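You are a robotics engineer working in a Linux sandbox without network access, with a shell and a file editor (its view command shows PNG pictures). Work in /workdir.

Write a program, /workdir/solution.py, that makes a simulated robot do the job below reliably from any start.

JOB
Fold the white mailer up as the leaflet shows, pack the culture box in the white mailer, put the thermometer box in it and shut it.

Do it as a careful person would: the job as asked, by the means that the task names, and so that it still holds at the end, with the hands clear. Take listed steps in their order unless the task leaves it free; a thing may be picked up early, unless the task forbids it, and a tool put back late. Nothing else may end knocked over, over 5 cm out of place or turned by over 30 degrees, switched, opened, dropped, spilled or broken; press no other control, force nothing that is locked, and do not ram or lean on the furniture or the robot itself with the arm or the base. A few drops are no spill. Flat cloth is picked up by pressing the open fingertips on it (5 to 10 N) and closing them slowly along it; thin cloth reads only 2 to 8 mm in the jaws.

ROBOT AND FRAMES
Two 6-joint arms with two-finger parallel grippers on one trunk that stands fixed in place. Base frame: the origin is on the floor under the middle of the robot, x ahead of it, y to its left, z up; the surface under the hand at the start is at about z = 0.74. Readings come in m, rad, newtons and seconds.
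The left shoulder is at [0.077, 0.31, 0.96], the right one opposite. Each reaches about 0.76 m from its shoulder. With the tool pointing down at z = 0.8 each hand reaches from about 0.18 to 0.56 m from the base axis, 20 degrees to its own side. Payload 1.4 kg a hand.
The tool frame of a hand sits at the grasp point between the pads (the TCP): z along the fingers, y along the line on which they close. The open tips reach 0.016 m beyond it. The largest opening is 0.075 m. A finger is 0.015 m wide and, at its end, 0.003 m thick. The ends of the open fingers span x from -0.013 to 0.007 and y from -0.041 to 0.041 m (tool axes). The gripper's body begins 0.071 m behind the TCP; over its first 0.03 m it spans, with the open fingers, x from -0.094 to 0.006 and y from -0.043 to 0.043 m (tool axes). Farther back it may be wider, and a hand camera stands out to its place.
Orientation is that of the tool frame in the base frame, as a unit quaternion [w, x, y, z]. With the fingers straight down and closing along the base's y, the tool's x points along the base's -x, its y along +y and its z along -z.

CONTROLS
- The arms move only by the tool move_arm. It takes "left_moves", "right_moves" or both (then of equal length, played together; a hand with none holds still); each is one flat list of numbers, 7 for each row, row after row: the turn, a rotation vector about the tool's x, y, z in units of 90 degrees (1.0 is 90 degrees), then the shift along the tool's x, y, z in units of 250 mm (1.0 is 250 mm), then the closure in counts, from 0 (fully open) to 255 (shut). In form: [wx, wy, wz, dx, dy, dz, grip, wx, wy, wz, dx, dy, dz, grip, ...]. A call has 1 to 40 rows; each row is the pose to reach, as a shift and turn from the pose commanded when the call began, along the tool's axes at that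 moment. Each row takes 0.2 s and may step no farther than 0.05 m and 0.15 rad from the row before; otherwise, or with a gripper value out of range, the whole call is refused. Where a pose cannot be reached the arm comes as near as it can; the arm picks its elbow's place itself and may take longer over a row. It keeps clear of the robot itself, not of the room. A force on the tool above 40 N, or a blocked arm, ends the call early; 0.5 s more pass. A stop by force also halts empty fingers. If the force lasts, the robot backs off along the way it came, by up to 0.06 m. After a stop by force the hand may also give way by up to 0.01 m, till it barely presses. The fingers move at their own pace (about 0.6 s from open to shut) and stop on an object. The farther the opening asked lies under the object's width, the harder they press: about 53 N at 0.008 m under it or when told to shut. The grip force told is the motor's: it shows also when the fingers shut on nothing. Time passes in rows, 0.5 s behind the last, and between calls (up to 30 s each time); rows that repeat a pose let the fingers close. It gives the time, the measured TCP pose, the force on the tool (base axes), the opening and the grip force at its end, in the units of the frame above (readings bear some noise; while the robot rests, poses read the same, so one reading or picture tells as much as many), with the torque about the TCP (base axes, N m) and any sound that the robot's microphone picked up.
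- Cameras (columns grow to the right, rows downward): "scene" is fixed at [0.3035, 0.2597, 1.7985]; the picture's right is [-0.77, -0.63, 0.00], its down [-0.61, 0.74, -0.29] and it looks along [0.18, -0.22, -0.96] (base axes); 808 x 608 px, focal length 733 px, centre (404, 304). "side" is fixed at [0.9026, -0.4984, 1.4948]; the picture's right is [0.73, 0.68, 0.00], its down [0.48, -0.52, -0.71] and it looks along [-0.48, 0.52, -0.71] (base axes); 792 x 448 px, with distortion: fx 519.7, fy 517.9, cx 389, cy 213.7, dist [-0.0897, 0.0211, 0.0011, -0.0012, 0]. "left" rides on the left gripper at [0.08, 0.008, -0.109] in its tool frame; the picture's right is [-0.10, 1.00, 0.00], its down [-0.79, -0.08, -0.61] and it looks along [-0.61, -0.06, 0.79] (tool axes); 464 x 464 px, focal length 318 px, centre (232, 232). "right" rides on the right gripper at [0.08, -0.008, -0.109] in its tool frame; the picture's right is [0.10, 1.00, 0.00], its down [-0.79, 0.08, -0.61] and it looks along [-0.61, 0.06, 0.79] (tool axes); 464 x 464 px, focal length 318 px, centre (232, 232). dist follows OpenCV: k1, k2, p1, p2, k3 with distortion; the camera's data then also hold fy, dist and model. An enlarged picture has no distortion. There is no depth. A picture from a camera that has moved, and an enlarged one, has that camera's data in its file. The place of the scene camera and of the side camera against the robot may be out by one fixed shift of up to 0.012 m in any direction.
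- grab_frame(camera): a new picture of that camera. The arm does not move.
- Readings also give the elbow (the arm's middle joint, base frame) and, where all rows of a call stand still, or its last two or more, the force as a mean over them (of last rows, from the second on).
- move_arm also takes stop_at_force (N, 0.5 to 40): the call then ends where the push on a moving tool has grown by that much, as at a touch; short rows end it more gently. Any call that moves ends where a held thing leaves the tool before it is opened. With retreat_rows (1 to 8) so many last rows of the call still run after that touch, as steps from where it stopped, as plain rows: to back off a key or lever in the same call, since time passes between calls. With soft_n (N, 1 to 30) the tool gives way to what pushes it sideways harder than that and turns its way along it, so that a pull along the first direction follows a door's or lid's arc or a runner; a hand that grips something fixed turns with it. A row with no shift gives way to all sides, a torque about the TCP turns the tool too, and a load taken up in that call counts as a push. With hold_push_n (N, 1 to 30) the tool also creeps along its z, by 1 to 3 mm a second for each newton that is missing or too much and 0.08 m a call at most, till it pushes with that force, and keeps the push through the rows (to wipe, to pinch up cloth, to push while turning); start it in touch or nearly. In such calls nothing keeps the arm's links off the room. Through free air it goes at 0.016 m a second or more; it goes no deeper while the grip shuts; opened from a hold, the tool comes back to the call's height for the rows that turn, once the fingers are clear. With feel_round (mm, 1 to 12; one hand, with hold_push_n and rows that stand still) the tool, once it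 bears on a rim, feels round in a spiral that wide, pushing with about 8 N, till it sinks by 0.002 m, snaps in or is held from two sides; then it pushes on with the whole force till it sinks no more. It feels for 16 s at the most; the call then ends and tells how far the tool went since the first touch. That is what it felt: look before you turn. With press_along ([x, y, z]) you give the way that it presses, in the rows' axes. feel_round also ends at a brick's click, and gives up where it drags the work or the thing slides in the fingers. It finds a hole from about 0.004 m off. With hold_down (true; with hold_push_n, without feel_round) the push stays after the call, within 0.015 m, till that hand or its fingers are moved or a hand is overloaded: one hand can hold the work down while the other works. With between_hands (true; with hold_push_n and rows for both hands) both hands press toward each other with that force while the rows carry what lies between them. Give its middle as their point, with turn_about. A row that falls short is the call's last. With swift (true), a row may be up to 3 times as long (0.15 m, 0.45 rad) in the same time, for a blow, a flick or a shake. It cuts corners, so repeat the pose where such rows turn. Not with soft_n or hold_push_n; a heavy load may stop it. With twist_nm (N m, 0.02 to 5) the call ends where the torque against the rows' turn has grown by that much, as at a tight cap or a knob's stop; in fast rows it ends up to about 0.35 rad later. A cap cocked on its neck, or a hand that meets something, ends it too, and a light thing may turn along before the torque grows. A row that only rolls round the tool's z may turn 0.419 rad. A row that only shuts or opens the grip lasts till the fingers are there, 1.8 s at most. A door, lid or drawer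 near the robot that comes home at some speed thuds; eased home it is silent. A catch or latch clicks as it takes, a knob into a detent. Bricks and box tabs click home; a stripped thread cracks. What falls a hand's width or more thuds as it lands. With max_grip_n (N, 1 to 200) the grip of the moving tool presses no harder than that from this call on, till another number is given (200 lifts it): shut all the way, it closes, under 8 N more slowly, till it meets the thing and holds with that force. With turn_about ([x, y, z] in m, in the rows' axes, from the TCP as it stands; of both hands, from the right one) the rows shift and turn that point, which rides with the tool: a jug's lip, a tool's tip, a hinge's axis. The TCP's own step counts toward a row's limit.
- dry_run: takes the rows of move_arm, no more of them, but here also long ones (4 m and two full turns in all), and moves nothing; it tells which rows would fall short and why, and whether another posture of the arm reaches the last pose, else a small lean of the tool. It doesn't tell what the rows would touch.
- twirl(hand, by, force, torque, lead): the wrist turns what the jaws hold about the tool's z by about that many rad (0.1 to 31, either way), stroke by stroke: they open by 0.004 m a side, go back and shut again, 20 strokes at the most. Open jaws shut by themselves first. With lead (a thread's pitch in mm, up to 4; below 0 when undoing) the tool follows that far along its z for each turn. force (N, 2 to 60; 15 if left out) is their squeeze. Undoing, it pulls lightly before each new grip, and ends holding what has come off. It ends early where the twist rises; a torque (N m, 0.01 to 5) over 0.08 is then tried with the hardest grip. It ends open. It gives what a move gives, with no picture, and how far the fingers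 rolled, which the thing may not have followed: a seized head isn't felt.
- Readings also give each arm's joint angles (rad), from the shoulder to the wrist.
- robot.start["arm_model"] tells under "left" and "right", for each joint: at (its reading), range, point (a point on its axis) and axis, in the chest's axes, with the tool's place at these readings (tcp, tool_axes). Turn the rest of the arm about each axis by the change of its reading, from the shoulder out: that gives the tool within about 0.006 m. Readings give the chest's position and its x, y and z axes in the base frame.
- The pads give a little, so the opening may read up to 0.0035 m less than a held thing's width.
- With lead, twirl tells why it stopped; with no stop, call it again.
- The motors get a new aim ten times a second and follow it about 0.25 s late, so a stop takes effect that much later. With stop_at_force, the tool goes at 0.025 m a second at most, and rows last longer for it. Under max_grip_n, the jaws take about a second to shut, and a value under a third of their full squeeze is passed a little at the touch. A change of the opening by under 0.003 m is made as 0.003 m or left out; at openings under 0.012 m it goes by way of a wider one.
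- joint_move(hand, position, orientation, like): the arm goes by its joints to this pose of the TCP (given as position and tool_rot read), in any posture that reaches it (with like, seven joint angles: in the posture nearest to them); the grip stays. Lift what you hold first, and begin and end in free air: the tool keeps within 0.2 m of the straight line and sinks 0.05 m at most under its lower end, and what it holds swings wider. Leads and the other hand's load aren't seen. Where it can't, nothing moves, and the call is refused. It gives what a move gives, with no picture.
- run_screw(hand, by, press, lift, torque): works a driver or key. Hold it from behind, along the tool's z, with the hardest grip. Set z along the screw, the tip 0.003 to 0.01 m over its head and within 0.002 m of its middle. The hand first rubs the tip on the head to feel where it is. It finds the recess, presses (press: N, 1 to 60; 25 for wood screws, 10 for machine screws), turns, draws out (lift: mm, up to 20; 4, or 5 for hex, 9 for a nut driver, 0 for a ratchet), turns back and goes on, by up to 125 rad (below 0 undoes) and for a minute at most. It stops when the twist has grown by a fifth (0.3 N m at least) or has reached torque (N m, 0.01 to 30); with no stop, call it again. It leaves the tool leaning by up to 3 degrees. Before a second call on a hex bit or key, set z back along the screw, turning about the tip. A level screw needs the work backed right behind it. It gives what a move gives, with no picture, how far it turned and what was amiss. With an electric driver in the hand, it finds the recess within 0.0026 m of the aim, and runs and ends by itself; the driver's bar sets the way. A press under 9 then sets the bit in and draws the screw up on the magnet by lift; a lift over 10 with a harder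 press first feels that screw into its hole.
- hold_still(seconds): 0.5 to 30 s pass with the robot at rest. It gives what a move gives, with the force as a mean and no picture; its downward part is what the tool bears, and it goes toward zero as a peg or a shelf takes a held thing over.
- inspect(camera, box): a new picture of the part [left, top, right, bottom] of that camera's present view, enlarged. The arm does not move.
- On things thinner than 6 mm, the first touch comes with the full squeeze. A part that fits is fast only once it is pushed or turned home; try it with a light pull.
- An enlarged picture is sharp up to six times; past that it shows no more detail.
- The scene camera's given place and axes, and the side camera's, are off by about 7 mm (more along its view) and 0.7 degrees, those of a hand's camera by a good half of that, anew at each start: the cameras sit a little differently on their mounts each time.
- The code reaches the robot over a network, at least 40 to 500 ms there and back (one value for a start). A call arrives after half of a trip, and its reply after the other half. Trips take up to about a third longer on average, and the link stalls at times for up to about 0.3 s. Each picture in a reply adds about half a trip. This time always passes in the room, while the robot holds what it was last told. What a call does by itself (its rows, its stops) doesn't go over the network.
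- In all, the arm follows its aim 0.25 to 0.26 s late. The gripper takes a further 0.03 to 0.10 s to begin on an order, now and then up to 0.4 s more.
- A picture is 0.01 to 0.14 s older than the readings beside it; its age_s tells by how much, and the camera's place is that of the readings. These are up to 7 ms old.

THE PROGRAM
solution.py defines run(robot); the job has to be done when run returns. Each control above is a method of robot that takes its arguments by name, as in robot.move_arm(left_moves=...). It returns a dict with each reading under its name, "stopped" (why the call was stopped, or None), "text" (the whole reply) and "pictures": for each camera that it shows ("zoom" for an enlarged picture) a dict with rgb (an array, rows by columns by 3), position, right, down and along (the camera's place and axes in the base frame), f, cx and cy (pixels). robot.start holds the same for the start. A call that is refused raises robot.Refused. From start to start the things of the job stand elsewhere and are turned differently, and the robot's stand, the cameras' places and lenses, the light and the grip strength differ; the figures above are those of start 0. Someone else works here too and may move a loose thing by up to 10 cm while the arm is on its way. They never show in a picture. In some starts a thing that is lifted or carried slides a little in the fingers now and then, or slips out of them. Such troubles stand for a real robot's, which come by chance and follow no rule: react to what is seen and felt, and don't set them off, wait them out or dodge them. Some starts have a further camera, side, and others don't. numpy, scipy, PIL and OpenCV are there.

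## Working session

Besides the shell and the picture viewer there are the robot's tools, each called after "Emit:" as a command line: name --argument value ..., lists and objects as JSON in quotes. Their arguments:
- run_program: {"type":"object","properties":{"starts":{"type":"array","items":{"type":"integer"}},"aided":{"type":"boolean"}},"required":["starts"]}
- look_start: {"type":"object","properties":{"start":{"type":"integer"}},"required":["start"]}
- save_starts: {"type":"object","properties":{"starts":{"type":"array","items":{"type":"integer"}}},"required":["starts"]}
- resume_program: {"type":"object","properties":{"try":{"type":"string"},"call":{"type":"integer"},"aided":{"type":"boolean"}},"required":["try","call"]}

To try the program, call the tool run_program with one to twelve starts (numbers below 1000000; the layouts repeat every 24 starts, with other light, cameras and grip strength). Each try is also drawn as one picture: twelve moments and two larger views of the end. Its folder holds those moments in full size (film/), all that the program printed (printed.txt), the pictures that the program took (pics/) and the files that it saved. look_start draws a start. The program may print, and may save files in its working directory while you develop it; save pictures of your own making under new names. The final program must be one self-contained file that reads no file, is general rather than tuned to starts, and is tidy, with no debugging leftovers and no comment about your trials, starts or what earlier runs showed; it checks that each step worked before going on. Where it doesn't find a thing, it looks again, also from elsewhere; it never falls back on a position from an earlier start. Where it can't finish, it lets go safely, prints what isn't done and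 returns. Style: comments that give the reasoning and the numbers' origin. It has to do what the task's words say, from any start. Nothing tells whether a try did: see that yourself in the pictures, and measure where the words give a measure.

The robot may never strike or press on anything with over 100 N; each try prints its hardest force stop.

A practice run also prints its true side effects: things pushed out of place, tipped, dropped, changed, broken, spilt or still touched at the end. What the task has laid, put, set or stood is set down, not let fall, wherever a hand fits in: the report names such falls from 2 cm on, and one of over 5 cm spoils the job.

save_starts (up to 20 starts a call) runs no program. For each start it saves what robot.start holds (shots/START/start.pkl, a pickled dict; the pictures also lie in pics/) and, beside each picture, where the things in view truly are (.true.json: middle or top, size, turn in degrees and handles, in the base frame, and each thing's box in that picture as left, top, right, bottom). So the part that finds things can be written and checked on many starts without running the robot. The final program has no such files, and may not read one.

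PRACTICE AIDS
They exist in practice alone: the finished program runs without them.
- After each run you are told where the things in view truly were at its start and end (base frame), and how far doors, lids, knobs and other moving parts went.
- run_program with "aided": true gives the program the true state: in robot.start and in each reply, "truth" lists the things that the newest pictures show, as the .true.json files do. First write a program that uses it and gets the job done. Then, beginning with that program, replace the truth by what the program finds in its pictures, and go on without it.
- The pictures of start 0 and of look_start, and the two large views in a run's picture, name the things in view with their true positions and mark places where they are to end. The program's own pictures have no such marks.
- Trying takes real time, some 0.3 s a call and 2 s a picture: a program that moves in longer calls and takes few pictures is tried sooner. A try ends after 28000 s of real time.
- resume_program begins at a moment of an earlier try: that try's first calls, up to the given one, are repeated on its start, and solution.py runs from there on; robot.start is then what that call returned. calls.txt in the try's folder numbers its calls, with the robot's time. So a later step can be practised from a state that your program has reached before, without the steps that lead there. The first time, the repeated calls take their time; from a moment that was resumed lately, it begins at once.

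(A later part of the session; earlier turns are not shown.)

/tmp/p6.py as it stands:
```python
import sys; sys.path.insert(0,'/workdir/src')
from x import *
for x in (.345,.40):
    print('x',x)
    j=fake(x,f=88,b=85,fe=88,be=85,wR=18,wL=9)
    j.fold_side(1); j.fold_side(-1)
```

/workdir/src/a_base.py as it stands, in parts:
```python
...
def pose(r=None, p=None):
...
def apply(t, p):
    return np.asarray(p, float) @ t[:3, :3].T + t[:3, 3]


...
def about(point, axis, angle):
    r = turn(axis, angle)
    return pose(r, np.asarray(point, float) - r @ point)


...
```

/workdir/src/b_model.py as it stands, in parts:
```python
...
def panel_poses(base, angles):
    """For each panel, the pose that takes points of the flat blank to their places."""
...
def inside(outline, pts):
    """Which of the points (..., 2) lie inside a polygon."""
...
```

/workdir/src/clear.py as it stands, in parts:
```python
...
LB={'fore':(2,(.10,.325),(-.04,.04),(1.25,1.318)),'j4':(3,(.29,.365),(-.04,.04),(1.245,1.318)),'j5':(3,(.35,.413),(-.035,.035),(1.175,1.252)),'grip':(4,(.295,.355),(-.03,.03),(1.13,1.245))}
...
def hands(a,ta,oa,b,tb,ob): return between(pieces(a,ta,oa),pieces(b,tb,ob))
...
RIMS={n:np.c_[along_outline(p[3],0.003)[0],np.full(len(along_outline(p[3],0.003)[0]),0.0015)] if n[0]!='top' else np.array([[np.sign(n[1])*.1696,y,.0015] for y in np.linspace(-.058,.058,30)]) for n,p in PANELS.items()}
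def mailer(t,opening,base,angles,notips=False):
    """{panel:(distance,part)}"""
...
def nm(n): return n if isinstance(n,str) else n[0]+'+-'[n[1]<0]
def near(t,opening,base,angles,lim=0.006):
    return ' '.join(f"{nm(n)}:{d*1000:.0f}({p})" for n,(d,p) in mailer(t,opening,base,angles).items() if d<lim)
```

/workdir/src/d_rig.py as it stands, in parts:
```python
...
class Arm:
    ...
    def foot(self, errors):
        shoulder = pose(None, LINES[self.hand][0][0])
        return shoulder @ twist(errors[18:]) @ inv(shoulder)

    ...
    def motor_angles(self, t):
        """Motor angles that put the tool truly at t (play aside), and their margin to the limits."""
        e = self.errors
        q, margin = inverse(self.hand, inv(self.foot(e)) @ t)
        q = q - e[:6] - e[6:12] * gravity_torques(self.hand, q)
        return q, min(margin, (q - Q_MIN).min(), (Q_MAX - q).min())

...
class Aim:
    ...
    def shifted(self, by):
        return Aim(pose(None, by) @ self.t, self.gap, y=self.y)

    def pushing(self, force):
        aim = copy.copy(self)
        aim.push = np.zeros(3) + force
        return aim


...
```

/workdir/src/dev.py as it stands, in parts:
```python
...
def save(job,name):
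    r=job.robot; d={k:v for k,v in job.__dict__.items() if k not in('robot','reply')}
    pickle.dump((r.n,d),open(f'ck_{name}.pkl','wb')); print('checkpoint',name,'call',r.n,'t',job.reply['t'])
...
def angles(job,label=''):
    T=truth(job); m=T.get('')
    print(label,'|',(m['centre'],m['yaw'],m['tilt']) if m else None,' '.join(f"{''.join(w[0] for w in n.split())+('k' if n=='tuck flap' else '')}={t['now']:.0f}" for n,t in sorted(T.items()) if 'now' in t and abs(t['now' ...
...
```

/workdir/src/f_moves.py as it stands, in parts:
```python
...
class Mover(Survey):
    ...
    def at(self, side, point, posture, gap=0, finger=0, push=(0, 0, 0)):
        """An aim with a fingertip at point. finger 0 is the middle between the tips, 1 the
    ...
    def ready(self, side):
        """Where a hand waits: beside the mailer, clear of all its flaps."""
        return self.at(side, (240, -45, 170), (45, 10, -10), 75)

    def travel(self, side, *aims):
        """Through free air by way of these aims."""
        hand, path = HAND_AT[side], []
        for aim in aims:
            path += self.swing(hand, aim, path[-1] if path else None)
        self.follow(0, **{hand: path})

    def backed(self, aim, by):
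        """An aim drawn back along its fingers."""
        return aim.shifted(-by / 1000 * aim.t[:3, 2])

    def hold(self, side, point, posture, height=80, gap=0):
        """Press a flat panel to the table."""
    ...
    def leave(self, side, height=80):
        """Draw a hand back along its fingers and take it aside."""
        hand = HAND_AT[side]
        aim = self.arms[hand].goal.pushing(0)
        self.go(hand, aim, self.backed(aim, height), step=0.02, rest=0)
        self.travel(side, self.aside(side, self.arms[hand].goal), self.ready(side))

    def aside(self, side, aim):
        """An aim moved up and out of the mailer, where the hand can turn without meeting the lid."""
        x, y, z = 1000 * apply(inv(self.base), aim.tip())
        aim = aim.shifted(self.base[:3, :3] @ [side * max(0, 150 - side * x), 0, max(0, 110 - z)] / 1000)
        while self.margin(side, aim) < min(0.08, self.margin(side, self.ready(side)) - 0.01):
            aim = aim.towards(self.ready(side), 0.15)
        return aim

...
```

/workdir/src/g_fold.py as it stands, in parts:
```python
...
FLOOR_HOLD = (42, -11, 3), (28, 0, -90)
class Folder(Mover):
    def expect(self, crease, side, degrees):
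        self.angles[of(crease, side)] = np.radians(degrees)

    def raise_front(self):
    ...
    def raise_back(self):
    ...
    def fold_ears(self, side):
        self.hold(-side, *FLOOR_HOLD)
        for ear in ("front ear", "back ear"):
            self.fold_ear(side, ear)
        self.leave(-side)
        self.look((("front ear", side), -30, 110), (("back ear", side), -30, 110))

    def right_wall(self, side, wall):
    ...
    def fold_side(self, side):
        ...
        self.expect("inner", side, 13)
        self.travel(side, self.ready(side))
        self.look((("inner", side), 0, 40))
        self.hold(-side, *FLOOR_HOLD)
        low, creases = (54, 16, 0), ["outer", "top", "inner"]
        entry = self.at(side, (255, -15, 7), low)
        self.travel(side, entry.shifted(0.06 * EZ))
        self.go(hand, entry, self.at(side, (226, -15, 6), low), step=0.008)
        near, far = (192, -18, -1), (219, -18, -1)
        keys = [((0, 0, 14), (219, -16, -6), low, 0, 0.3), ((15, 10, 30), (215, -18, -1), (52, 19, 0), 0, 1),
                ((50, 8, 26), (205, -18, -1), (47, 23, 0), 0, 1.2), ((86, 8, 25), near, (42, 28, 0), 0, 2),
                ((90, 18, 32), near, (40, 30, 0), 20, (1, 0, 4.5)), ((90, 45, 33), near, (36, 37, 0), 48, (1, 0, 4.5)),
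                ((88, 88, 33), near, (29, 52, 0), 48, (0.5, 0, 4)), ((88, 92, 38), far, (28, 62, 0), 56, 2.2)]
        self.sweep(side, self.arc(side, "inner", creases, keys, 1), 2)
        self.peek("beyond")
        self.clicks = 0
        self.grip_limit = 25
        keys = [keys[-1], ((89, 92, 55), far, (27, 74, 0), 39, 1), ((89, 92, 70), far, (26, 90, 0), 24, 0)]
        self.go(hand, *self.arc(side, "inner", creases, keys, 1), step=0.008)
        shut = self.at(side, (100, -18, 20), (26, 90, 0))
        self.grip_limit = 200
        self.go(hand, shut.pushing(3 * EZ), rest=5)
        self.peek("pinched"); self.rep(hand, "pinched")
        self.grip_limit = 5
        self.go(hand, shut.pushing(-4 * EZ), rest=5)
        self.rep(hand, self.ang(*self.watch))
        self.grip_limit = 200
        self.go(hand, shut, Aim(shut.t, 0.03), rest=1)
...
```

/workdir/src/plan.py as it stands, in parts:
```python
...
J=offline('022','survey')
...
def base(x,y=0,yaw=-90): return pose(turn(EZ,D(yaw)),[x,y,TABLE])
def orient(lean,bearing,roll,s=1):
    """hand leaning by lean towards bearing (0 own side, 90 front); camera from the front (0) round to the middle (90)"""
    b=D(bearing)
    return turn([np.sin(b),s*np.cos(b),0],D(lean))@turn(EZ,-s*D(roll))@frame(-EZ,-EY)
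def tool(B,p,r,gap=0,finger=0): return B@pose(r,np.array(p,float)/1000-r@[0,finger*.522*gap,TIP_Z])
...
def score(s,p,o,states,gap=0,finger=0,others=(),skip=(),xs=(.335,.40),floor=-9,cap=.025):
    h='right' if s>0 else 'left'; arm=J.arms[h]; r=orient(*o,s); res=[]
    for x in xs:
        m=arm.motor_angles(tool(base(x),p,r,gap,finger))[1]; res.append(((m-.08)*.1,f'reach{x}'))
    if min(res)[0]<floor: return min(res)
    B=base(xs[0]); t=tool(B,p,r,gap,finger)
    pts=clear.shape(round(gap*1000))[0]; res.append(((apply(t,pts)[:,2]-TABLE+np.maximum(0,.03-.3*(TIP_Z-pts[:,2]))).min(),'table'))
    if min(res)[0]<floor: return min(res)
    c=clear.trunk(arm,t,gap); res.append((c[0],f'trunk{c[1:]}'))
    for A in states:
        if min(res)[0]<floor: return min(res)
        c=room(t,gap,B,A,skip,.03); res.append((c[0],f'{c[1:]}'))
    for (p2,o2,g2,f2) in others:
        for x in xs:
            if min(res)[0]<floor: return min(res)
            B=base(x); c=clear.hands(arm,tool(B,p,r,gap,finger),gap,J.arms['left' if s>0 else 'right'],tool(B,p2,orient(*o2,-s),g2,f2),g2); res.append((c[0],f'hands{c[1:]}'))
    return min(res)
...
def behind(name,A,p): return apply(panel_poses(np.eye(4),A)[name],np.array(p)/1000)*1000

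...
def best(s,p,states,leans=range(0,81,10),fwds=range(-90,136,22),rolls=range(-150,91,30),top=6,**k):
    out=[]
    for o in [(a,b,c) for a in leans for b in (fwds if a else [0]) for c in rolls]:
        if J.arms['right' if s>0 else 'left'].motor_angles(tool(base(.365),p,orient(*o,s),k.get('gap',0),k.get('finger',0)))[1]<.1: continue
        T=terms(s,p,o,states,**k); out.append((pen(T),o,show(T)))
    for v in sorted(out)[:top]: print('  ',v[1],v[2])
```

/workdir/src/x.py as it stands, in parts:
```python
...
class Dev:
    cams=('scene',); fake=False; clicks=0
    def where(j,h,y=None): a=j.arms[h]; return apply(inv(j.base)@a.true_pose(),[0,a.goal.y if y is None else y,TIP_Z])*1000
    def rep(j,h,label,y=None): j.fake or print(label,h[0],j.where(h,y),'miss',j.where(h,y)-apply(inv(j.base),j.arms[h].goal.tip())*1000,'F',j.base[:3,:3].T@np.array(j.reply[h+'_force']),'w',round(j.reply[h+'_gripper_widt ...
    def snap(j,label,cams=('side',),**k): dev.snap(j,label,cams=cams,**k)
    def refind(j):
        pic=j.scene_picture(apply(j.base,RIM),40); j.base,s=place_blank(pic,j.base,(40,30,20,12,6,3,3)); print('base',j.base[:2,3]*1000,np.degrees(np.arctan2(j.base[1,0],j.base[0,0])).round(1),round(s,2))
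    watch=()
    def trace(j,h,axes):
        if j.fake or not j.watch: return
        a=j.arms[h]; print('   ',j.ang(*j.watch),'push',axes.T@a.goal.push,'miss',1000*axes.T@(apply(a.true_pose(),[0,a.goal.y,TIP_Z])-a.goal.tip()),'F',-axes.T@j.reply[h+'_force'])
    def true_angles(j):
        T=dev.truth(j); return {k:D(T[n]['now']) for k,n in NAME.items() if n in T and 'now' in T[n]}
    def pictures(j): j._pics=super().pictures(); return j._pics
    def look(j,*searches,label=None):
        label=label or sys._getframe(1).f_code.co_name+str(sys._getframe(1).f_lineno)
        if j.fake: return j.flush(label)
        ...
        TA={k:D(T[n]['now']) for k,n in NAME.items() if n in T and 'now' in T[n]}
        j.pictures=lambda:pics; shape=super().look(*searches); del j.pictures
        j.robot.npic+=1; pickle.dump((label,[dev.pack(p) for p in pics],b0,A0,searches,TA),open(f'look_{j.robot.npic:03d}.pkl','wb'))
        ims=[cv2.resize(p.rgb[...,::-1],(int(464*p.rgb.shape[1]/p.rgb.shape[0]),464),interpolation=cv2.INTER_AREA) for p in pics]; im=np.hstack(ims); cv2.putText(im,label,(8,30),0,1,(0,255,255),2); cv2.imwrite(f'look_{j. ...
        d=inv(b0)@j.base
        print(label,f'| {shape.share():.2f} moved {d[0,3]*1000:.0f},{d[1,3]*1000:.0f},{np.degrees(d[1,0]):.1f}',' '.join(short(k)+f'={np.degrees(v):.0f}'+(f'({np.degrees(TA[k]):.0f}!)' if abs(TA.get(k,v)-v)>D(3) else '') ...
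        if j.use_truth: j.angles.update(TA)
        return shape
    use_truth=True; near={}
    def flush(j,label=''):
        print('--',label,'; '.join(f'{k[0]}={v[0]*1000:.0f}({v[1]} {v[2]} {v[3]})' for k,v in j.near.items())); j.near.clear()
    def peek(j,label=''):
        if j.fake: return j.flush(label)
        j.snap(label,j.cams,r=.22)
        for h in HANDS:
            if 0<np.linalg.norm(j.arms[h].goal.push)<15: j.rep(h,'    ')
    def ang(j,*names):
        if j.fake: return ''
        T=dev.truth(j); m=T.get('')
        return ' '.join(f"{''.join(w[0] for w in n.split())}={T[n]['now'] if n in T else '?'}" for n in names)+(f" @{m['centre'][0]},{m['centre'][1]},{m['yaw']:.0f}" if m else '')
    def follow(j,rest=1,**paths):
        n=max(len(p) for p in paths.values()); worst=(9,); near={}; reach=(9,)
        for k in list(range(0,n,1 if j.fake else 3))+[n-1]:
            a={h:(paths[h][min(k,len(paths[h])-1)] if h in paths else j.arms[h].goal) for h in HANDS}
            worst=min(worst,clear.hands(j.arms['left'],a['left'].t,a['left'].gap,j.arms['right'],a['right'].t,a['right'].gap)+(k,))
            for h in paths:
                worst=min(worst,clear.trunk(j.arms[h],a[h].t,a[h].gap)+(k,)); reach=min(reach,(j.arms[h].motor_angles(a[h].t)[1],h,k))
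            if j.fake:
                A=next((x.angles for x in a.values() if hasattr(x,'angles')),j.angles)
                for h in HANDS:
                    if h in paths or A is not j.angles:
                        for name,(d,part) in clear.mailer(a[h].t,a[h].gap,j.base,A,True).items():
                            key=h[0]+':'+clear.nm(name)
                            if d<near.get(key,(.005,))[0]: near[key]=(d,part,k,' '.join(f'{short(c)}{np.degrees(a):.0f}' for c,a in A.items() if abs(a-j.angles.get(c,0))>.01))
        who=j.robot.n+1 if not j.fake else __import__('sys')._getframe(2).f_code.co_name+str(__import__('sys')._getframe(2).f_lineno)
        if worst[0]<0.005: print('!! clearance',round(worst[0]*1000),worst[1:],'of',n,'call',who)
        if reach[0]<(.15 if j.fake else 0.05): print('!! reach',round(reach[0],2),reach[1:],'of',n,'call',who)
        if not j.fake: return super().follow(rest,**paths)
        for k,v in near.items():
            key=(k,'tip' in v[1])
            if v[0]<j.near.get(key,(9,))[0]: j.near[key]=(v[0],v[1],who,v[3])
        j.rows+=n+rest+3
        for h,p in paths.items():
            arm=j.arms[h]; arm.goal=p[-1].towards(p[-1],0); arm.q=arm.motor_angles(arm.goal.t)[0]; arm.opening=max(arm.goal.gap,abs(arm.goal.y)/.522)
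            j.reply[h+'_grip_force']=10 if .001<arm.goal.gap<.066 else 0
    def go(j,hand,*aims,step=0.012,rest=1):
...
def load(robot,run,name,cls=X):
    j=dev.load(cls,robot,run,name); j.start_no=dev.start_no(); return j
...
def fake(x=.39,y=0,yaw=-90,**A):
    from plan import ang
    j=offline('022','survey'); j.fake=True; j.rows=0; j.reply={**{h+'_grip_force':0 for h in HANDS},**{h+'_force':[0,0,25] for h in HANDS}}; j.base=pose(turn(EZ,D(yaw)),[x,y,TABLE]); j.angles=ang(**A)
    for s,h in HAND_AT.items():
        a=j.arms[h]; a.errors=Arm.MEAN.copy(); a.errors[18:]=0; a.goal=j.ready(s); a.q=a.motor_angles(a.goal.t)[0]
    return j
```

Emit:
resume_program --try "runs/041_start12" --call 321 --aided true

```text
start 12: the program ran to its end; ended at 596 s after 12 calls; force stops 0; side effects: kit box is still touched; kit box right inner is still touched; kit box flap is still touched; picture: runs/046_start12/film.png
truly, at the start (base frame, m): white mailer middle [0.395, 0.006, 0.741], turned -90.0 degrees; culture box middle [0.415, 0.313, 0.749], turned 2.0 degrees; white mailer inside top [0.399, 0.006, 0.743], turned -90.0 degrees; thermometer box middle [0.505, -0.293, 0.749], turned -89.0 degrees; white mailer right front ear middle [0.304, -0.122, 0.741], turned to -0.0 degrees (shut 90.0, open 0.0); white mailer left inner wall middle [0.395, 0.21, 0.741], turned to 0.0 degrees (shut 90.0, open 0.0); white mailer left wall top middle [0.395, 0.175, 0.741], turned to 0.0 degrees (shut 90.0, open 0.0); white mailer left outer wall middle [0.395, 0.141, 0.741], turned to 0.0 degrees (shut 90.0, open 0.0); white mailer right outer wall middle [0.396, -0.129, 0.741], turned to 0.0 degrees (shut 90.0, open 0.0); white mailer left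 front ear middle [0.303, 0.133, 0.741], turned to -0.0 degrees (shut 90.0, open 0.0); white mailer right wall top middle [0.396, -0.164, 0.741], turned to 0.0 degrees (shut 90.0, open 0.0); white mailer front wall middle [0.303, 0.005, 0.741], turned to 0.0 degrees (shut 90.0, open 0.0); white mailer right inner wall middle [0.396, -0.199, 0.741], turned to 0.0 degrees (shut 90.0, open 0.0); white mailer left back ear middle [0.487, 0.133, 0.741], turned to 0.0 degrees (shut 90.0, open 0.0); white mailer right back ear middle [0.487, -0.121, 0.741], turned to 0.0 degrees (shut 90.0, open 0.0); white mailer back wall middle [0.488, 0.006, 0.741], turned to -0.0 degrees (shut 90.0, open 0.0)
truly, at the end (base frame, m): white mailer middle [0.405, 0.003, 0.741], turned -91.0 degrees; culture box middle [0.415, 0.313, 0.749], turned 2.0 degrees; white mailer inside top [0.409, 0.003, 0.743], turned -91.0 degrees; thermometer box middle [0.505, -0.293, 0.749], turned -89.0 degrees; white mailer right front ear middle [0.369, -0.097, 0.772], turned to 89.6 degrees (shut 90.0, open 0.0); white mailer right outer wall middle [0.403, -0.101, 0.773], turned to 89.7 degrees (shut 90.0, open 0.0); white mailer right inner wall middle [0.403, -0.094, 0.775], turned to 99.5 degrees (shut 90.0, open 0.0); white mailer right wall top middle [0.403, -0.097, 0.805], turned to 80.2 degrees (shut 90.0, open 0.0); white mailer left front ear middle [0.372, 0.104, 0.772], turned to 87.9 degrees (shut 90.0, open 0.0); white mailer right back ear middle [0.44, -0.098, 0.774], turned to 89.5 degrees (shut 90.0, open 0.0); white mailer left back ear middle [0.443, 0.105, 0.774], turned to 83.8 degrees (shut 90.0, open 0.0); white mailer front wall middle [0.343, 0.004, 0.773], turned to 89.5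 degrees (shut 90.0, open 0.0); white mailer left outer wall middle [0.407, 0.138, 0.742], turned to 0.8 degrees (shut 90.0, open 0.0); white mailer back wall middle [0.469, 0.002, 0.773], turned to 85.2 degrees (shut 90.0, open 0.0); white mailer left wall top middle [0.407, 0.173, 0.742], turned to -0.3 degrees (shut 90.0, open 0.0); white mailer right lid wing middle [0.47, -0.113, 0.866], turned to 18.1 degrees (shut 90.0, open 0.0)
truly, parts that move: white mailer right front ear turns from 90 (shut) to 0 (open) degrees: -0 at the start, -0 to 89.6 on the way, 89.6 at the end; white mailer left inner wall turns from 90 (shut) to 0 (open) degrees: 0 at the start, 0 to 0 on the way, 0 at the end; white mailer left wall top turns from 90 (shut) to 0 (open) degrees: 0 at the start, -0.3 to 0 on the way, -0.3 at the end; white mailer left outer wall turns from 90 (shut) to 0 (open) degrees: 0 at the start, 0 to 1.6 on the way, 0.8 at the end; white mailer right outer wall turns from 90 (shut) to 0 (open) degrees: 0 at the start, 0 to 90 on the way, 89.7 at the end; white mailer left front ear turns from 90 (shut) to 0 (open) degrees: -0 at the start, -0 to 87.9 on the way, 87.9 at the end; white mailer right wall top turns from 90 (shut) to 0 (open) degrees: 0 at the start, 0 to 88 on the way, 80.2 at the end; white mailer front wall turns from 90 (shut) to 0 (open) degrees: 0 at the start, 0 to 89.5 on the way, 89.5 at the end
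rwt=69.9 riw=110.1 @0.405,0.003,-91 r [100.2 -13.8  28.4] miss [0.2 4.2 2.4] F [-0.9 -1.3  6.5] w 8.6 51.7
rwt=70.1 riw=110.0 @0.405,0.003,-91 r [100.2 -13.9  28.3] miss [0.2 4.1 2.3] F [-1.7 -1.   5.7] w 9.0 10.8
0,5 rwt=70.2 riw=109.9 @0.405,0.003,-91 r [100.2 -13.9  28.3] miss [0.2 4.1 2.3] F [-1.5 -1.3  3.3] w 9.0 10.6
6,8 rwt=70.1 riw=109.9 @0.405,0.003,-91 r [ 99.9 -12.2  29.7] miss [-0.1  5.8 -2.3] F [ -1.4   0.1 -10. ] w 9.0 10.2
14,8 rwt=69.9 riw=110.1 @0.405,0.003,-91 r [ 99.1 -12.8  34.8] miss [-0.9  5.2 -5.2] F [ -1.5   1.6 -12.9] w 9.4 11.4
14,0 rwt=69.9 riw=110.1 @0.405,0.003,-91 r [100.  -13.9  33.8] miss [-0.   4.1 -6.2] F [-3.5  2.1 -9.8] w 9.4 11.0
12,-5 rwt=70.5 riw=109.6 @0.405,0.003,-91 r [101.7 -16.3  27.6] miss [  1.7   1.7 -10.4] F [-1.3  1.2  6.6] w 9.0 11.3
call 329 TEXT ['heard: click, click']
8,-9 rwt=80.0 riw=100.3 @0.405,0.003,-91 r [102.1 -16.2  26. ] miss [ 2.1  1.8 -8. ] F [-0.8 -1.1 12.1] w 9.4 11.6
2,-10 rwt=80.0 riw=100.3 @0.405,0.003,-91 r [101.6 -15.4  25.4] miss [ 1.6  2.6 -2.6] F [-0.6  0.3 12.9] w 9.4 12.0
-4,-10 rwt=80.1 riw=100.2 @0.405,0.003,-91 r [101.8 -15.7  17.9] miss [ 1.8  2.3 -4.1] F [-0.1 -0.1 11.6] w 9.4 10.0
-10,-10 rwt=80.1 riw=100.2 @0.405,0.003,-91 r [101.9 -15.2  12.6] miss [ 1.9  2.8 -3.4] F [ 0.1  0.  11. ] w 9.4 9.5
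rwt=80.2 riw=99.5 @0.405,0.003,-91 r [109.1 -19.5   6.7] miss [ 9.1 -1.5 -9.3] F [ 1.9 -1.9  5.6] w 29.6 0.1
```

```bash
cd /workdir; python - <<'E'
p='src/g_fold.py'; s=open(p).read()
old=s[s.index("        shut = self.at(side, (100, -18, 20)"):]
new='''        shut = self.at(side, (100, -18, 25), (26, 90, 0))
        self.grip_limit = 200
        self.go(hand, shut.pushing(3 * EZ), rest=4)
        self.rep(hand, self.ang(*self.watch))
        self.grip_limit = 10
        self.go(hand, shut, rest=3)
        for depth in (0.003, 0.007, 0.011):
            if self.clicks < 2:
                self.go(hand, shut.shifted(-depth * EZ).pushing(-13 * EZ), step=0.008)
                self.rep(hand, self.ang(*self.watch))
        self.go(hand, shut.shifted(-0.005 * EZ), rest=0)
        self.grip_limit = 200
        self.go(hand, Aim(shut.t, 0.03), rest=1)
        self.expect("outer", side, 90)
        self.expect("top", side, 80)
        self.expect("inner", side, 99)
        self.go(hand, self.arms[hand].goal.shifted(0.06 * EZ), step=0.02, rest=0)
        if self.clicks < 2:
            aim = self.at(side, (98, -8, 67), (12, 30, -90))
            self.travel(side, self.backed(aim, 25))
            self.go(hand, self.backed(aim, 6), aim)
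            for force in (7, 15, 25):
                if self.clicks < 2:
                    self.go(hand, aim.pushing(-force * EZ))
            self.go(hand, aim, self.backed(aim, 30), rest=0)
        self.travel(side, self.aside(side, self.arms[hand].goal), self.ready(side))
        self.leave(-side)
        self.look((("outer", side), 0, 100))
'''
s=s.replace(old,new).replace('''        self.peek("beyond")\n''','').replace("near, far = (192, -18, -1), (219, -18, -1)","near, far = (192, -18, -1), (215, -18, -1)")
open(p,'w').write(s)
p='src/x.py'; s=open(p).read()
s=s.replace("        if j.fake or not j.watch: return\n        a=j.arms[h]","        if j.fake or not j.watch or not j.verbose: return\n        a=j.arms[h]").replace("    watch=()\n","    watch=(); verbose=False\n")
open(p,'w').write(s)
E
python /tmp/p6.py | grep '!!'
```

```text
(no output)
```

```bash
cd /workdir; cat > solution.py <<'E'
import sys; sys.path.insert(0,'/workdir/src')
from x import *
def run(robot):
    j=load(robot,'039','walls'); j.cams=('side',)
    j.watch=('right wall top','right inner wall')
    j.fold_side(1); dev.save(j,'side1')
    j.watch=('left wall top','left inner wall')
    j.fold_side(-1); dev.save(j,'sides')
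E
```

```text
(no output)
```

Emit:
resume_program --try "runs/039_start12" --call 273 --aided true

```text
start 12: the program crashed; ended at 665 s after 93 calls; force stops 1, the hardest at 40 N; side effects: kit box is still touched; kit box left inner is still touched; kit box flap is still touched; picture: runs/047_start12/film.png
truly, at the start (base frame, m): white mailer middle [0.395, 0.006, 0.741], turned -90.0 degrees; culture box middle [0.415, 0.313, 0.749], turned 2.0 degrees; white mailer inside top [0.399, 0.006, 0.743], turned -90.0 degrees; thermometer box middle [0.505, -0.293, 0.749], turned -89.0 degrees; white mailer right front ear middle [0.304, -0.122, 0.741], turned to -0.0 degrees (shut 90.0, open 0.0); white mailer left inner wall middle [0.395, 0.21, 0.741], turned to 0.0 degrees (shut 90.0, open 0.0); white mailer left wall top middle [0.395, 0.175, 0.741], turned to 0.0 degrees (shut 90.0, open 0.0); white mailer left outer wall middle [0.395, 0.141, 0.741], turned to 0.0 degrees (shut 90.0, open 0.0); white mailer right outer wall middle [0.396, -0.129, 0.741], turned to 0.0 degrees (shut 90.0, open 0.0); white mailer left front ear middle [0.303, 0.133, 0.741], turned to -0.0 degrees (shut 90.0, open 0.0); white mailer right wall top middle [0.396, -0.164, 0.741], turned to 0.0 degrees (shut 90.0, open 0.0); white mailer front wall middle [0.303, 0.005, 0.741], turned to 0.0 degrees (shut 90.0, open 0.0); white mailer right inner wall middle [0.396, -0.199, 0.741], turned to 0.0 degrees (shut 90.0, open 0.0); white mailer left back ear middle [0.487, 0.133, 0.741], turned to 0.0 degrees (shut 90.0, open 0.0); white mailer right back ear middle [0.487, -0.121, 0.741], turned to 0.0 degrees (shut 90.0, open 0.0); white mailer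 back wall middle [0.488, 0.006, 0.741], turned to -0.0 degrees (shut 90.0, open 0.0)
truly, at the end (base frame, m): white mailer middle [0.407, 0.021, 0.742], turned -82.0 degrees; culture box middle [0.415, 0.313, 0.749], turned 2.0 degrees; white mailer inside top [0.411, 0.021, 0.743], turned -82.0 degrees; thermometer box middle [0.505, -0.293, 0.749], turned -89.0 degrees; white mailer left outer wall middle [0.394, 0.124, 0.773], turned to 88.9 degrees (shut 90.0, open 0.0); white mailer left inner wall middle [0.396, 0.109, 0.778], turned to 99.8 degrees (shut 90.0, open 0.0); white mailer left front ear middle [0.36, 0.115, 0.772], turned to 89.5 degrees (shut 90.0, open 0.0); white mailer left wall top middle [0.394, 0.121, 0.806], turned to 64.6 degrees (shut 90.0, open 0.0); white mailer right back ear middle [0.456, -0.074, 0.773], turned to 89.5 degrees (shut 90.0, open 0.0); white mailer right inner wall middle [0.42, -0.075, 0.775], turned to 98.8 degrees (shut 90.0, open 0.0); white mailer left back ear middle [0.429, 0.125, 0.773], turned to 89.4 degrees (shut 90.0, open 0.0); white mailer right outer wall middle [0.421, -0.082, 0.773], turned to 89.6 degrees (shut 90.0, open 0.0); white mailer right wall top middle [0.421, -0.079, 0.805], turned to 80.4 degrees (shut 90.0, open 0.0); white mailer right front ear middle [0.387, -0.083, 0.772], turned to 89.5 degrees (shut 90.0, open 0.0); white mailer back wall middle [0.47, 0.029, 0.773], turned to 86.9 degrees (shut 90.0, open 0.0); white mailer front wall middle [0.346, 0.012, 0.773], turned to 89.6 degrees (shut 90.0, open 0.0)
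truly, parts that move: white mailer right front ear turns from 90 (shut) to 0 (open) degrees: -0 at the start, -0 to 90.2 on the way, 89.5 at the end; white mailer left inner wall turns from 90 (shut) to 0 (open) degrees: 0 at the start, 0 to 113.4 on the way, 99.8 at the end; white mailer left wall top turns from 90 (shut) to 0 (open) degrees: 0 at the start, -0.8 to 81.2 on the way, 64.6 at the end; white mailer left outer wall turns from 90 (shut) to 0 (open) degrees: 0 at the start, -0.1 to 90.4 on the way, 88.9 at the end; white mailer right outer wall turns from 90 (shut) to 0 (open) degrees: 0 at the start, -0.1 to 90.4 on the way, 89.6 at the end; white mailer left front ear turns from 90 (shut) to 0 (open) degrees: -0 at the start, -0 to 90 on the way, 89.5 at the end; white mailer right wall top turns from 90 (shut) to 0 (open) degrees: 0 at the start, -0.1 to 93.2 on the way, 80.4 at the end; white mailer front wall turns from 90 (shut) to 0 (open) degrees: 0 at the start, 0 to 89.9 on the way, 89.6 at the end
eL=84 wL=9
rwt=68.9 riw=111.2 @0.405,0.002,-90 r [100.8 -12.6  28.4] miss [0.8 5.4 3.4] F [-1.5  3.8 -2.3] w 8.6 51.8
call 313 TEXT ['heard: click, click']
rwt=80.8 riw=99.5 @0.405,0.002,-90 r [101.9 -14.1  17.1] miss [ 1.9  3.9 -4.9] F [ 0.5  0.1 13. ] w 9.4 11.7
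fold_side156 | 0.86 moved -0,0,-0.2 front=89 back=88 oR=89 tR=66(80!) iR=96 feR=86(90!) beR=86(90!) wR=18 feL=87 beL=83 wL=9
checkpoint side1 call 322 t 583.5
rolled lwt=0.1 liw=37.5 @0.405,0.004,-91 l [-171.    -7.7    1.1] miss [-4.  -2.7 -1.9] F [ 0.  -1.2 24.7] w 57.3 11.2
fold_side113 | 0.87 moved -2,0,-0.1 front=89 back=88 oR=89 tR=67(80!) iR=96 feR=87 beR=87 wR=18 iL=14 feL=87 beL=84 wL=9
call 336 TEXT ['the right forearm leant on something, up to 8 N']
call 337 TEXT ['the right forearm leant on something, up to 17 N']
lwt=66.6 liw=113.4 @0.408,0.019,-83 l [-111.3  -13.3   25.6] miss [-11.3   4.7   0.6] F [-1.2  2.8 -3.1] w 9.4 50.1
lwt=69.3 liw=110.7 @0.408,0.019,-83 l [-112.3  -16.6   13.9] miss [-12.3   1.4  -8.1] F [-0.2  1.6 11.3] w 10.5 9.6
lwt=69.6 liw=110.4 @0.408,0.019,-83 l [-112.2  -17.     9.4] miss [-12.2   1.   -8.6] F [-0.7  2.5 12.8] w 10.5 10.0
lwt=70.1 liw=109.9 @0.408,0.019,-83 l [-112.1  -16.9    5.6] miss [-12.1   1.1  -8.4] F [-1.   1.6 12.3] w 10.5 10.1
call 366 STOPPED stopped in row 2 (right hand): the force on the tool passed its limit at 40 N (the readings are from after the stop); the commanded pose is now the measured one
Traceback (most recent call last):
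  File "solution.py", line 8, in run
    j.fold_side(-1); dev.save(j,'sides')
    ~~~~~~~~~~~^^^^
  File "/workdir/src/g_fold.py", line 141, in fold_side
    self.go(hand, Aim(shut.t, 0.03), rest=1)
    ~~~~~~~^^^^^^^^^^^^^^^^^^^^^^^^^^^^^^^^^
  File "/workdir/src/x.py", line 82, in go
    j.follow(rest,**{hand:path})
    ~~~~~~~~^^^^^^^^^^^^^^^^^^^^
  File "/workdir/src/x.py", line 65, in follow
    if not j.fake: return super().follow(rest,**paths)
                          ~~~~~~~~~~~~~~^^^^^^^^^^^^^^
  File "/workdir/src/d_rig.py", line 228, in follow
    raise (Slipped if "held thing" in trouble else Trouble)(trouble)
d_rig.Trouble: stopped in row 2 (right hand): the force on the tool passed its limit at 40 N (the readings are from after the stop); the commanded pose is now the measured one
```

```bash
cd /workdir; sed -n '330,345p' runs/047_start12/calls.txt; head -3 runs/047_start12/calls.txt; ls runs/047_start12/film; cat runs/047_start12/calls.txt | awk '$1>=328 && $1<=342'
```

```text
330 612.6 s move_arm
331 615.2 s move_arm
332 615.3 s inspect
333 615.5 s grab_frame
334 615.6 s grab_frame
335 620.9 s move_arm
336 622.3 s move_arm
337 624.6 s move_arm
338 625.9 s move_arm
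339 627.3 s move_arm
340 630.6 s move_arm
341 631.9 s move_arm
342 633.1 s move_arm
343 634.3 s move_arm
344 635.6 s move_arm
345 636.8 s move_arm
1 0.8 s joint_move
2 1.6 s joint_move
3 5.7 s move_arm
00_499s.png
01_525s.png
02_525s.png
03_554s.png
04_554s.png
05_583s.png
06_583s.png
07_615s.png
08_615s.png
09_648s.png
10_648s.png
11_665s.png
328 606.2 s move_arm
329 609.8 s move_arm
330 612.6 s move_arm
331 615.2 s move_arm
332 615.3 s inspect
333 615.5 s grab_frame
334 615.6 s grab_frame
335 620.9 s move_arm
336 622.3 s move_arm
337 624.6 s move_arm
338 625.9 s move_arm
339 627.3 s move_arm
340 630.6 s move_arm
341 631.9 s move_arm
342 633.1 s move_arm
```

View /workdir/runs/047_start12/film.png

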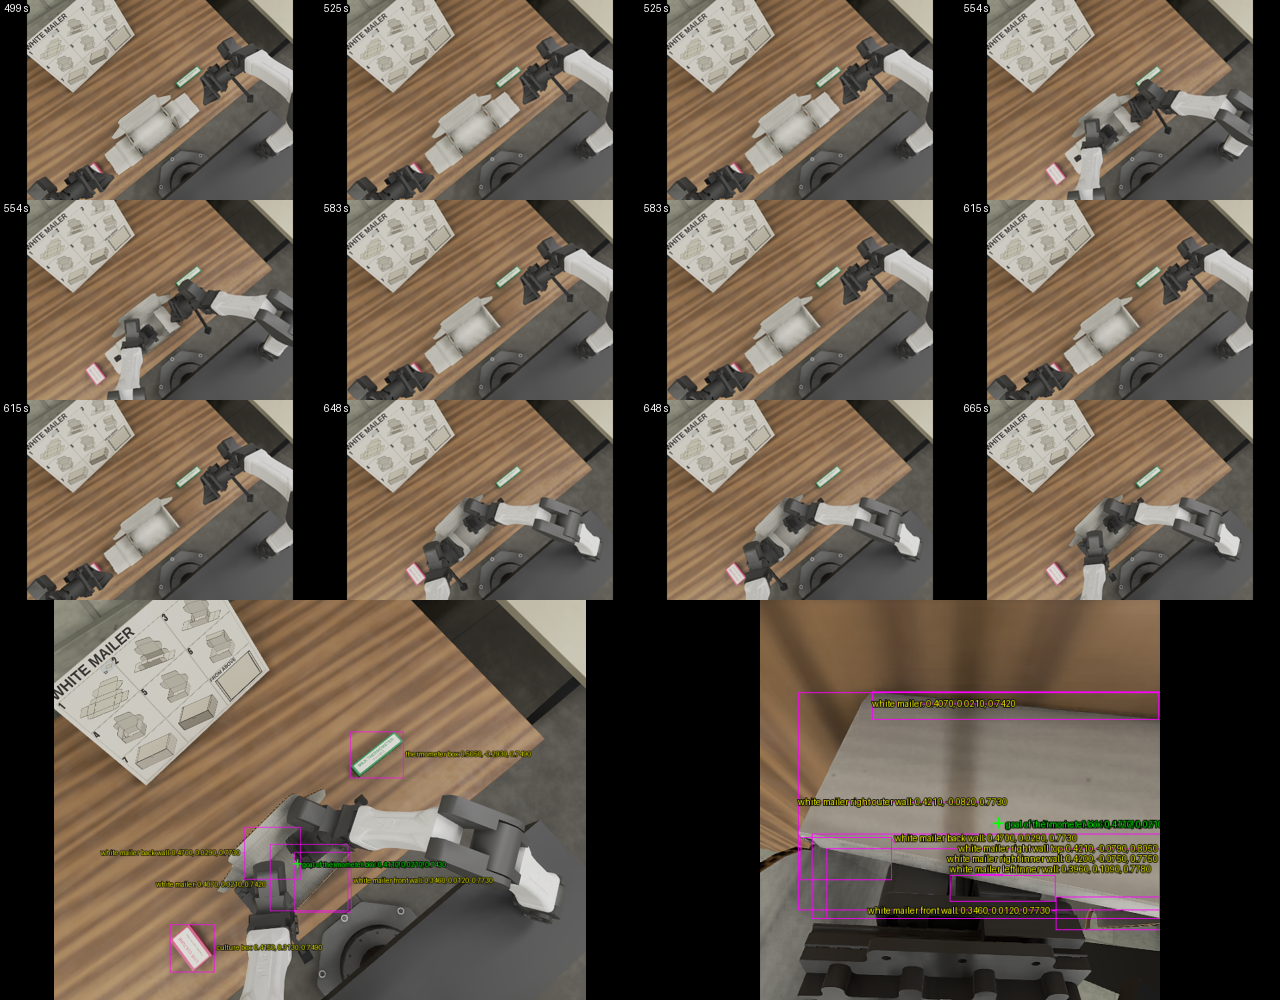

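```bash
cd /workdir; python - <<'E'
p='src/clear.py'; s=open(p).read()
s+='''
def _faces(n):
    o=PANELS[n][3]; g=np.stack(np.meshgrid(np.arange(o[:,0].min(),o[:,0].max(),.012),np.arange(o[:,1].min(),o[:,1].max(),.012)),-1).reshape(-1,2); g=g[inside(o,g)]
    return np.concatenate([RIMS[n][::2],np.c_[g,np.full(len(g),.0015)]])
FACES={n:_faces(n) for n in PANELS}
def links(arm,t,base,angles):
    """{panel:(distance,link)} for the arm's links"""
    h=arm.hand; q=arm.motor_angles(t)[0]+arm.errors[:6]; points,axes=LINES[h]; T=arm.foot(arm.errors); F=[]
    for i in range(5): T=T@about(points[i],axes[i],q[i]-Q_REF[i]); F.append(inv(T@pose(None,[0,.3*SIDE[h],0])))
    out={}
    for n,P in panel_poses(base,angles).items():
        if n not in('lid','tuck') and n[0] not in('wing','inner'): continue
        for l,v in LB.items():
            p=apply(F[v[0]]@P,FACES[n]); B=np.array(v[1:]); e=np.maximum(B[:,0]-p,p-B[:,1])
            d=(np.linalg.norm(np.maximum(e,0),axis=1)+np.minimum(e.max(1),0)).min(); out[n]=min(out.get(n,(9,)),(d,l))
    return out
'''
open(p,'w').write(s)
p='src/x.py'; s=open(p).read()
s=s.replace("for name,(d,part) in clear.mailer(a[h].t,a[h].gap,j.base,A,True).items():\n                            key=h[0]+':'+clear.nm(name)","for name,(d,part) in [*clear.mailer(a[h].t,a[h].gap,j.base,A,True).items(),*[(n,(d,l.upper())) for n,(d,l) in clear.links(j.arms[h],a[h].t,j.base,A).items()]]:\n                            key=h[0]+':'+clear.nm(name)+'*'*part.isupper()")
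s=s.replace("for k,v in j.near.items())); j.near.clear()","for k,v in j.near.items() if j.tips or not k[1])); j.near.clear()").replace("use_truth=True; near={}","use_truth=True; near={}; tips=False")
open(p,'w').write(s)
p='src/plan.py'; s=open(p).read()
s=s.replace("    for (p2,o2,g2,f2) in others:\n        for x in xs:\n            B=base(x); c=clear.hands(arm,tool(B,p,r,gap,finger),gap,J.arms['left' if s>0 else 'right'],tool(B,p2,orient(*o2,-s),g2,f2),g2); res['hands']",
"    for A in states:\n        for x in xs:\n            c=min(clear.links(arm,tool(base(x),p,r,gap,finger),base(x),A).values()); res['links']=min((c[0],.015),res.get('links',(9,)))\n    for (p2,o2,g2,f2) in others:\n        for x in xs:\n            B=base(x); c=clear.hands(arm,tool(B,p,r,gap,finger),gap,J.arms['left' if s>0 else 'right'],tool(B,p2,orient(*o2,-s),g2,f2),g2); res['hands']")
open(p,'w').write(s)
E
cat > /tmp/p6.py <<'E'
import sys; sys.path.insert(0,'/workdir/src')
from x import *
for x in (.345,.40):
    print('x',x)
    j=fake(x); j.raise_front(); j.raise_back(); j.angles.update(__import__('plan').ang(f=88,b=85,fe=-40,be=-14)); j.fold_ears(1); j.fold_ears(-1)
    j.hold(1,*FLOOR_HOLD); j.right_wall(-1,'front'); j.right_wall(-1,'back'); j.leave(1); j.look()
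    j.fold_side(1); j.expect('back',1,88); j.fold_side(-1)
E
python /tmp/p6.py | cut -c1-400
```

```text
x 0.345
-- raise_front15 
-- front over 
-- raise_front34 
-- raise_back37 
-- raise_back41 
-- back over r:wing+=-3(f+2 sweep76 back37); l:lid*=3(J5 sweep76 back82); l:tuck*=1(J5 sweep76 back82)
-- raise_back65 
-- ear over l:tuck*=-4(J5 hold101 ); l:lid*=-5(J5 hold102 ); r:front ear+=-3(f+1 sweep76 feR-47); r:lid*=0(J5 sweep76 feR161); r:tuck*=4(J5 sweep76 feR161); r:wing+*=2(J5 sweep76 feR161)
-- ear over l:lid*=-5(J5 fold_ear80 feR161); l:tuck*=-3(J5 fold_ear80 feR161); r:lid*=0(J5 fold_ear80 feR161); r:tuck*=4(J5 fold_ear80 feR161); r:wing+*=2(J5 fold_ear80 feR161); r:wing+=2(f+2 sweep76 beR110); r:front ear+=-3(f+1 sweep76 beR117)
-- fold_ears89 l:lid*=-5(J5 fold_ear80 beR161); l:tuck*=-3(J5 fold_ear80 beR161); r:front ear+=-3(f+1 fold_ear80 beR117); r:wing+=3(f+2 fold_ear80 beR107)
-- ear over r:tuck*=-4(J5 hold102 ); r:lid*=-4(J5 hold102 ); l:front ear-=-3(f-1 sweep76 feL-47); l:lid*=1(J5 sweep76 feL161); l:wing-*=2(J5 sweep76 feL161); l:tuck*=4(J5 sweep76 feL161)
-- ear over l:lid*=1(J5 fold_ear80 feL161); l:tuck*=4(J5 fold_ear80 feL161); l:wing-*=2(J5 fold_ear80 feL161); r:lid*=-4(J5 fold_ear80 feL161); r:tuck*=-4(J5 fold_ear80 feL161); l:front ear-=-3(f-1 sweep76 beL117)
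-- fold_ears89 r:lid*=-4(J5 fold_ear80 beL161); r:tuck*=-4(J5 fold_ear80 beL161); l:front ear-=-3(f-1 fold_ear80 beL117)
-- <module>6 r:tuck*=-23(J5 sweep76 back95); r:lid*=-15(J5 sweep76 back95); l:front=1(f+1 right_wall104 front81); l:front ear-=3(f+1 right_wall104 front81); r:wing+*=3(J5 sweep76 back95)
-- fold_side113 r:wing+=1(f+2 crack157 ); r:front ear+=-3(rail crack162 ); r:back ear+=1(f+2 crack162 )
-- fold_side156 l:tuck*=-4(J5 hold101 ); l:lid*=-5(J5 hold102 ); r:outer+=1(f-1 fold_side128 iR70 oR89 tR92); r:top+=2(f-1 fold_side128 iR70 oR89 tR92); r:front ear+=-5(f-1 fold_side137 )
-- fold_side113 l:front ear-=-3(rail crack162 ); l:back ear-=2(f-2 crack162 )
-- fold_side156 r:tuck*=-10(J5 leave111 ); r:lid*=-8(J5 hold102 ); l:outer-=1(f+1 fold_side128 iL70 oL89 tL92); l:top-=2(f+1 fold_side128 iL70 oL89 tL92); l:front ear-=-5(f+1 fold_side137 ); l:tuck*=3(J5 fold_side149 )
x 0.4
!! reach 0.14 ('right', 14) of 15 call crack157
!! reach 0.14 ('right', 1) of 13 call crack162
-- raise_front15 
-- front over 
-- raise_front34 
-- raise_back37 
-- raise_back41 
-- back over r:wing+=-3(f+2 sweep76 back37); l:lid*=-0(J5 sweep76 back82); l:tuck*=1(J5 sweep76 back82)
-- raise_back65 
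-- ear over l:tuck*=-6(J5 hold102 ); l:lid*=-6(J5 hold102 ); r:front ear+=-3(f+1 sweep76 feR-47); r:lid*=2(J5 sweep76 feR161); r:wing+*=-1(J5 sweep76 feR161)
-- ear over l:lid*=-6(J5 fold_ear80 feR161); l:tuck*=-6(J5 fold_ear80 feR161); r:lid*=2(J5 fold_ear80 feR161); r:wing+*=-1(J5 fold_ear80 feR161); r:wing+=2(f+2 sweep76 beR110); r:front ear+=-3(f+1 sweep76 beR117)
-- fold_ears89 l:lid*=-6(J5 fold_ear80 beR161); l:tuck*=-6(J5 fold_ear80 beR161); r:front ear+=-3(f+1 fold_ear80 beR117); r:wing+=3(f+2 fold_ear80 beR107)
-- ear over r:tuck*=-6(J5 hold102 ); r:lid*=-5(J5 hold102 ); l:front ear-=-3(f-1 sweep76 feL-47); l:wing-*=-0(J5 sweep76 feL161); l:lid*=2(J5 sweep76 feL161)
-- ear over l:lid*=2(J5 fold_ear80 feL161); l:wing-*=-0(J5 fold_ear80 feL161); r:lid*=-5(J5 fold_ear80 feL161); r:tuck*=-6(J5 fold_ear80 feL161); l:front ear-=-3(f-1 sweep76 beL117)
-- fold_ears89 r:lid*=-5(J5 fold_ear80 beL161); r:tuck*=-6(J5 fold_ear80 beL161); l:front ear-=-3(f-1 fold_ear80 beL117)
-- <module>6 r:tuck*=-24(J5 sweep76 back95); r:lid*=-17(J5 sweep76 back95); l:front=1(f+1 right_wall104 front81); l:front ear-=3(f+1 right_wall104 front81); r:wing+*=-1(J5 sweep76 back95)
-- fold_side113 r:wing+=1(f+2 crack157 ); r:front ear+=-3(rail crack162 ); r:back ear+=1(f+2 crack162 )
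-- fold_side156 l:tuck*=-6(J5 hold102 ); l:lid*=-6(J5 hold102 ); r:outer+=1(f-1 fold_side128 iR70 oR89 tR92); r:top+=2(f-1 fold_side128 iR70 oR89 tR92); r:front ear+=-5(f-1 fold_side137 )
-- fold_side113 l:front ear-=-3(rail crack162 ); l:back ear-=2(f-2 crack162 )
-- fold_side156 r:tuck*=-12(J5 leave111 ); r:lid*=-10(J5 hold102 ); l:outer-=1(f+1 fold_side128 iL70 oL89 tL92); l:top-=2(f+1 fold_side128 iL70 oL89 tL92); l:front ear-=-5(f+1 fold_side137 ); l:tuck*=2(J5 fold_side149 )
```

```bash
cd /workdir; cat > /tmp/p7.py <<'E'
import sys; sys.path.insert(0,'/workdir/src')
from plan import *
S=[ang(f=90,b=90,l=0,fe=90,be=90,w=18,o=90,t=80,i=99)]
def oth(name,A,p,o,g=0,f=0):
    q=behind((name,-1),A,(-p[0],p[1],p[2])); return (q,o,g,-f)
others=[oth('front ear',ang(f=89,fe=161),(145,-84,-6),(38,-17,-95)),oth('back ear',ang(b=86,be=161),(145,84,-6),(51,68,-30)),oth('inner',ang(o=89,t=92,i=70),(215,-18,-1),(26,90,0),.024,1),oth('inner',ang(o=88,t=92,i=38),(215,-18,-1),(28,62,0),.056,1)]
for p in eval(sys.argv[1]):
    print(p); best(1,p,S,leans=range(10,41,6),fwds=range(-15,76,15),rolls=range(-150,-29,15),top=4,others=others)
E
(python /tmp/p7.py "[(42,-25,3),(55,-20,3),(55,0,3)]" > /tmp/o1 &  python /tmp/p7.py "[(42,-10,3),(65,-10,3),(60,15,3)]" > /tmp/o2; wait); cat /tmp/o1 /tmp/o2
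```

```text
(42, -25, 3)
   (34, 45, -105) front=-5 hands=17 inner+=12 top+=12
   (40, 45, -90) front=-4 inner+=7 top+=8 front ear+=11
   (40, 60, -75) front=-6 hands=17
   (40, 45, -105) front=-5 top+=8 trunk=10 inner+=8 front ear+=10 outer+=11
(55, -20, 3)
   (34, 60, -105) front=-5 hands=17 inner+=9 top+=10
   (40, 60, -90) front=-3 inner+=6 top+=7 trunk=9 front ear+=10 outer+=12
   (34, 60, -90) front=-8 hands=12 top+=11 inner+=11
   (28, 15, -90) inner+=0 top+=0 links=7 front ear+=4 outer+=5 hands=15 front=7
(55, 0, 3)
   (40, 60, -90) front=-4 inner+=5 top+=7 hands=16 front ear+=9 outer+=10
   (40, 60, -75) front=-4 inner+=3 top+=4 hands=13 outer+=9 front ear+=9
   (40, 60, -105) front=-5 inner+=2 top+=5 front ear+=5 outer+=6 hands=17
   (28, 30, -75) links=0 inner+=0 top+=1 outer+=5 front=5 hands=15 back ear+=10 front ear+=11
(42, -10, 3)
   (28, 15, -90) links=1 hands=10 front=6 inner+=10 top+=10
   (40, 45, -90) front=-5 inner+=6 top+=8 front ear+=10 outer+=11 hands=19
   (40, 60, -105) front=-4 hands=11 trunk=8
   (40, 45, -75) front=-4 inner+=4 top+=5 outer+=8 hands=17 front ear+=10
(65, -10, 3)
   (40, 75, -75) front=-6 hands=9 inner+=6 top+=7 front ear+=10 outer+=12
   (40, 75, -90) front=-7 hands=6 trunk=11 top+=9 inner+=10
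   (34, 60, -90) front=-6 inner+=1 top+=2 front ear+=5 hands=14 outer+=7
   (40, 75, -60) front=-4 hands=7 inner+=1 top+=2 front ear+=5 outer+=6
(60, 15, 3)
   (22, 30, -90) links=-7 inner+=5 hands=13 top+=5 front ear+=8 outer+=10 wing+=11 back ear+=12
   (16, 75, -105) hands=-8 front=7 inner+=10 links=14 top+=12
   (28, 45, -75) hands=3 inner+=0 front=0 links=4 top+=1 outer+=6 back ear+=8 lid=10
   (22, 30, -105) links=-2 hands=5 inner+=-0 top+=1 outer+=3 front ear+=6 front=10 wing+=12 lid=12
```

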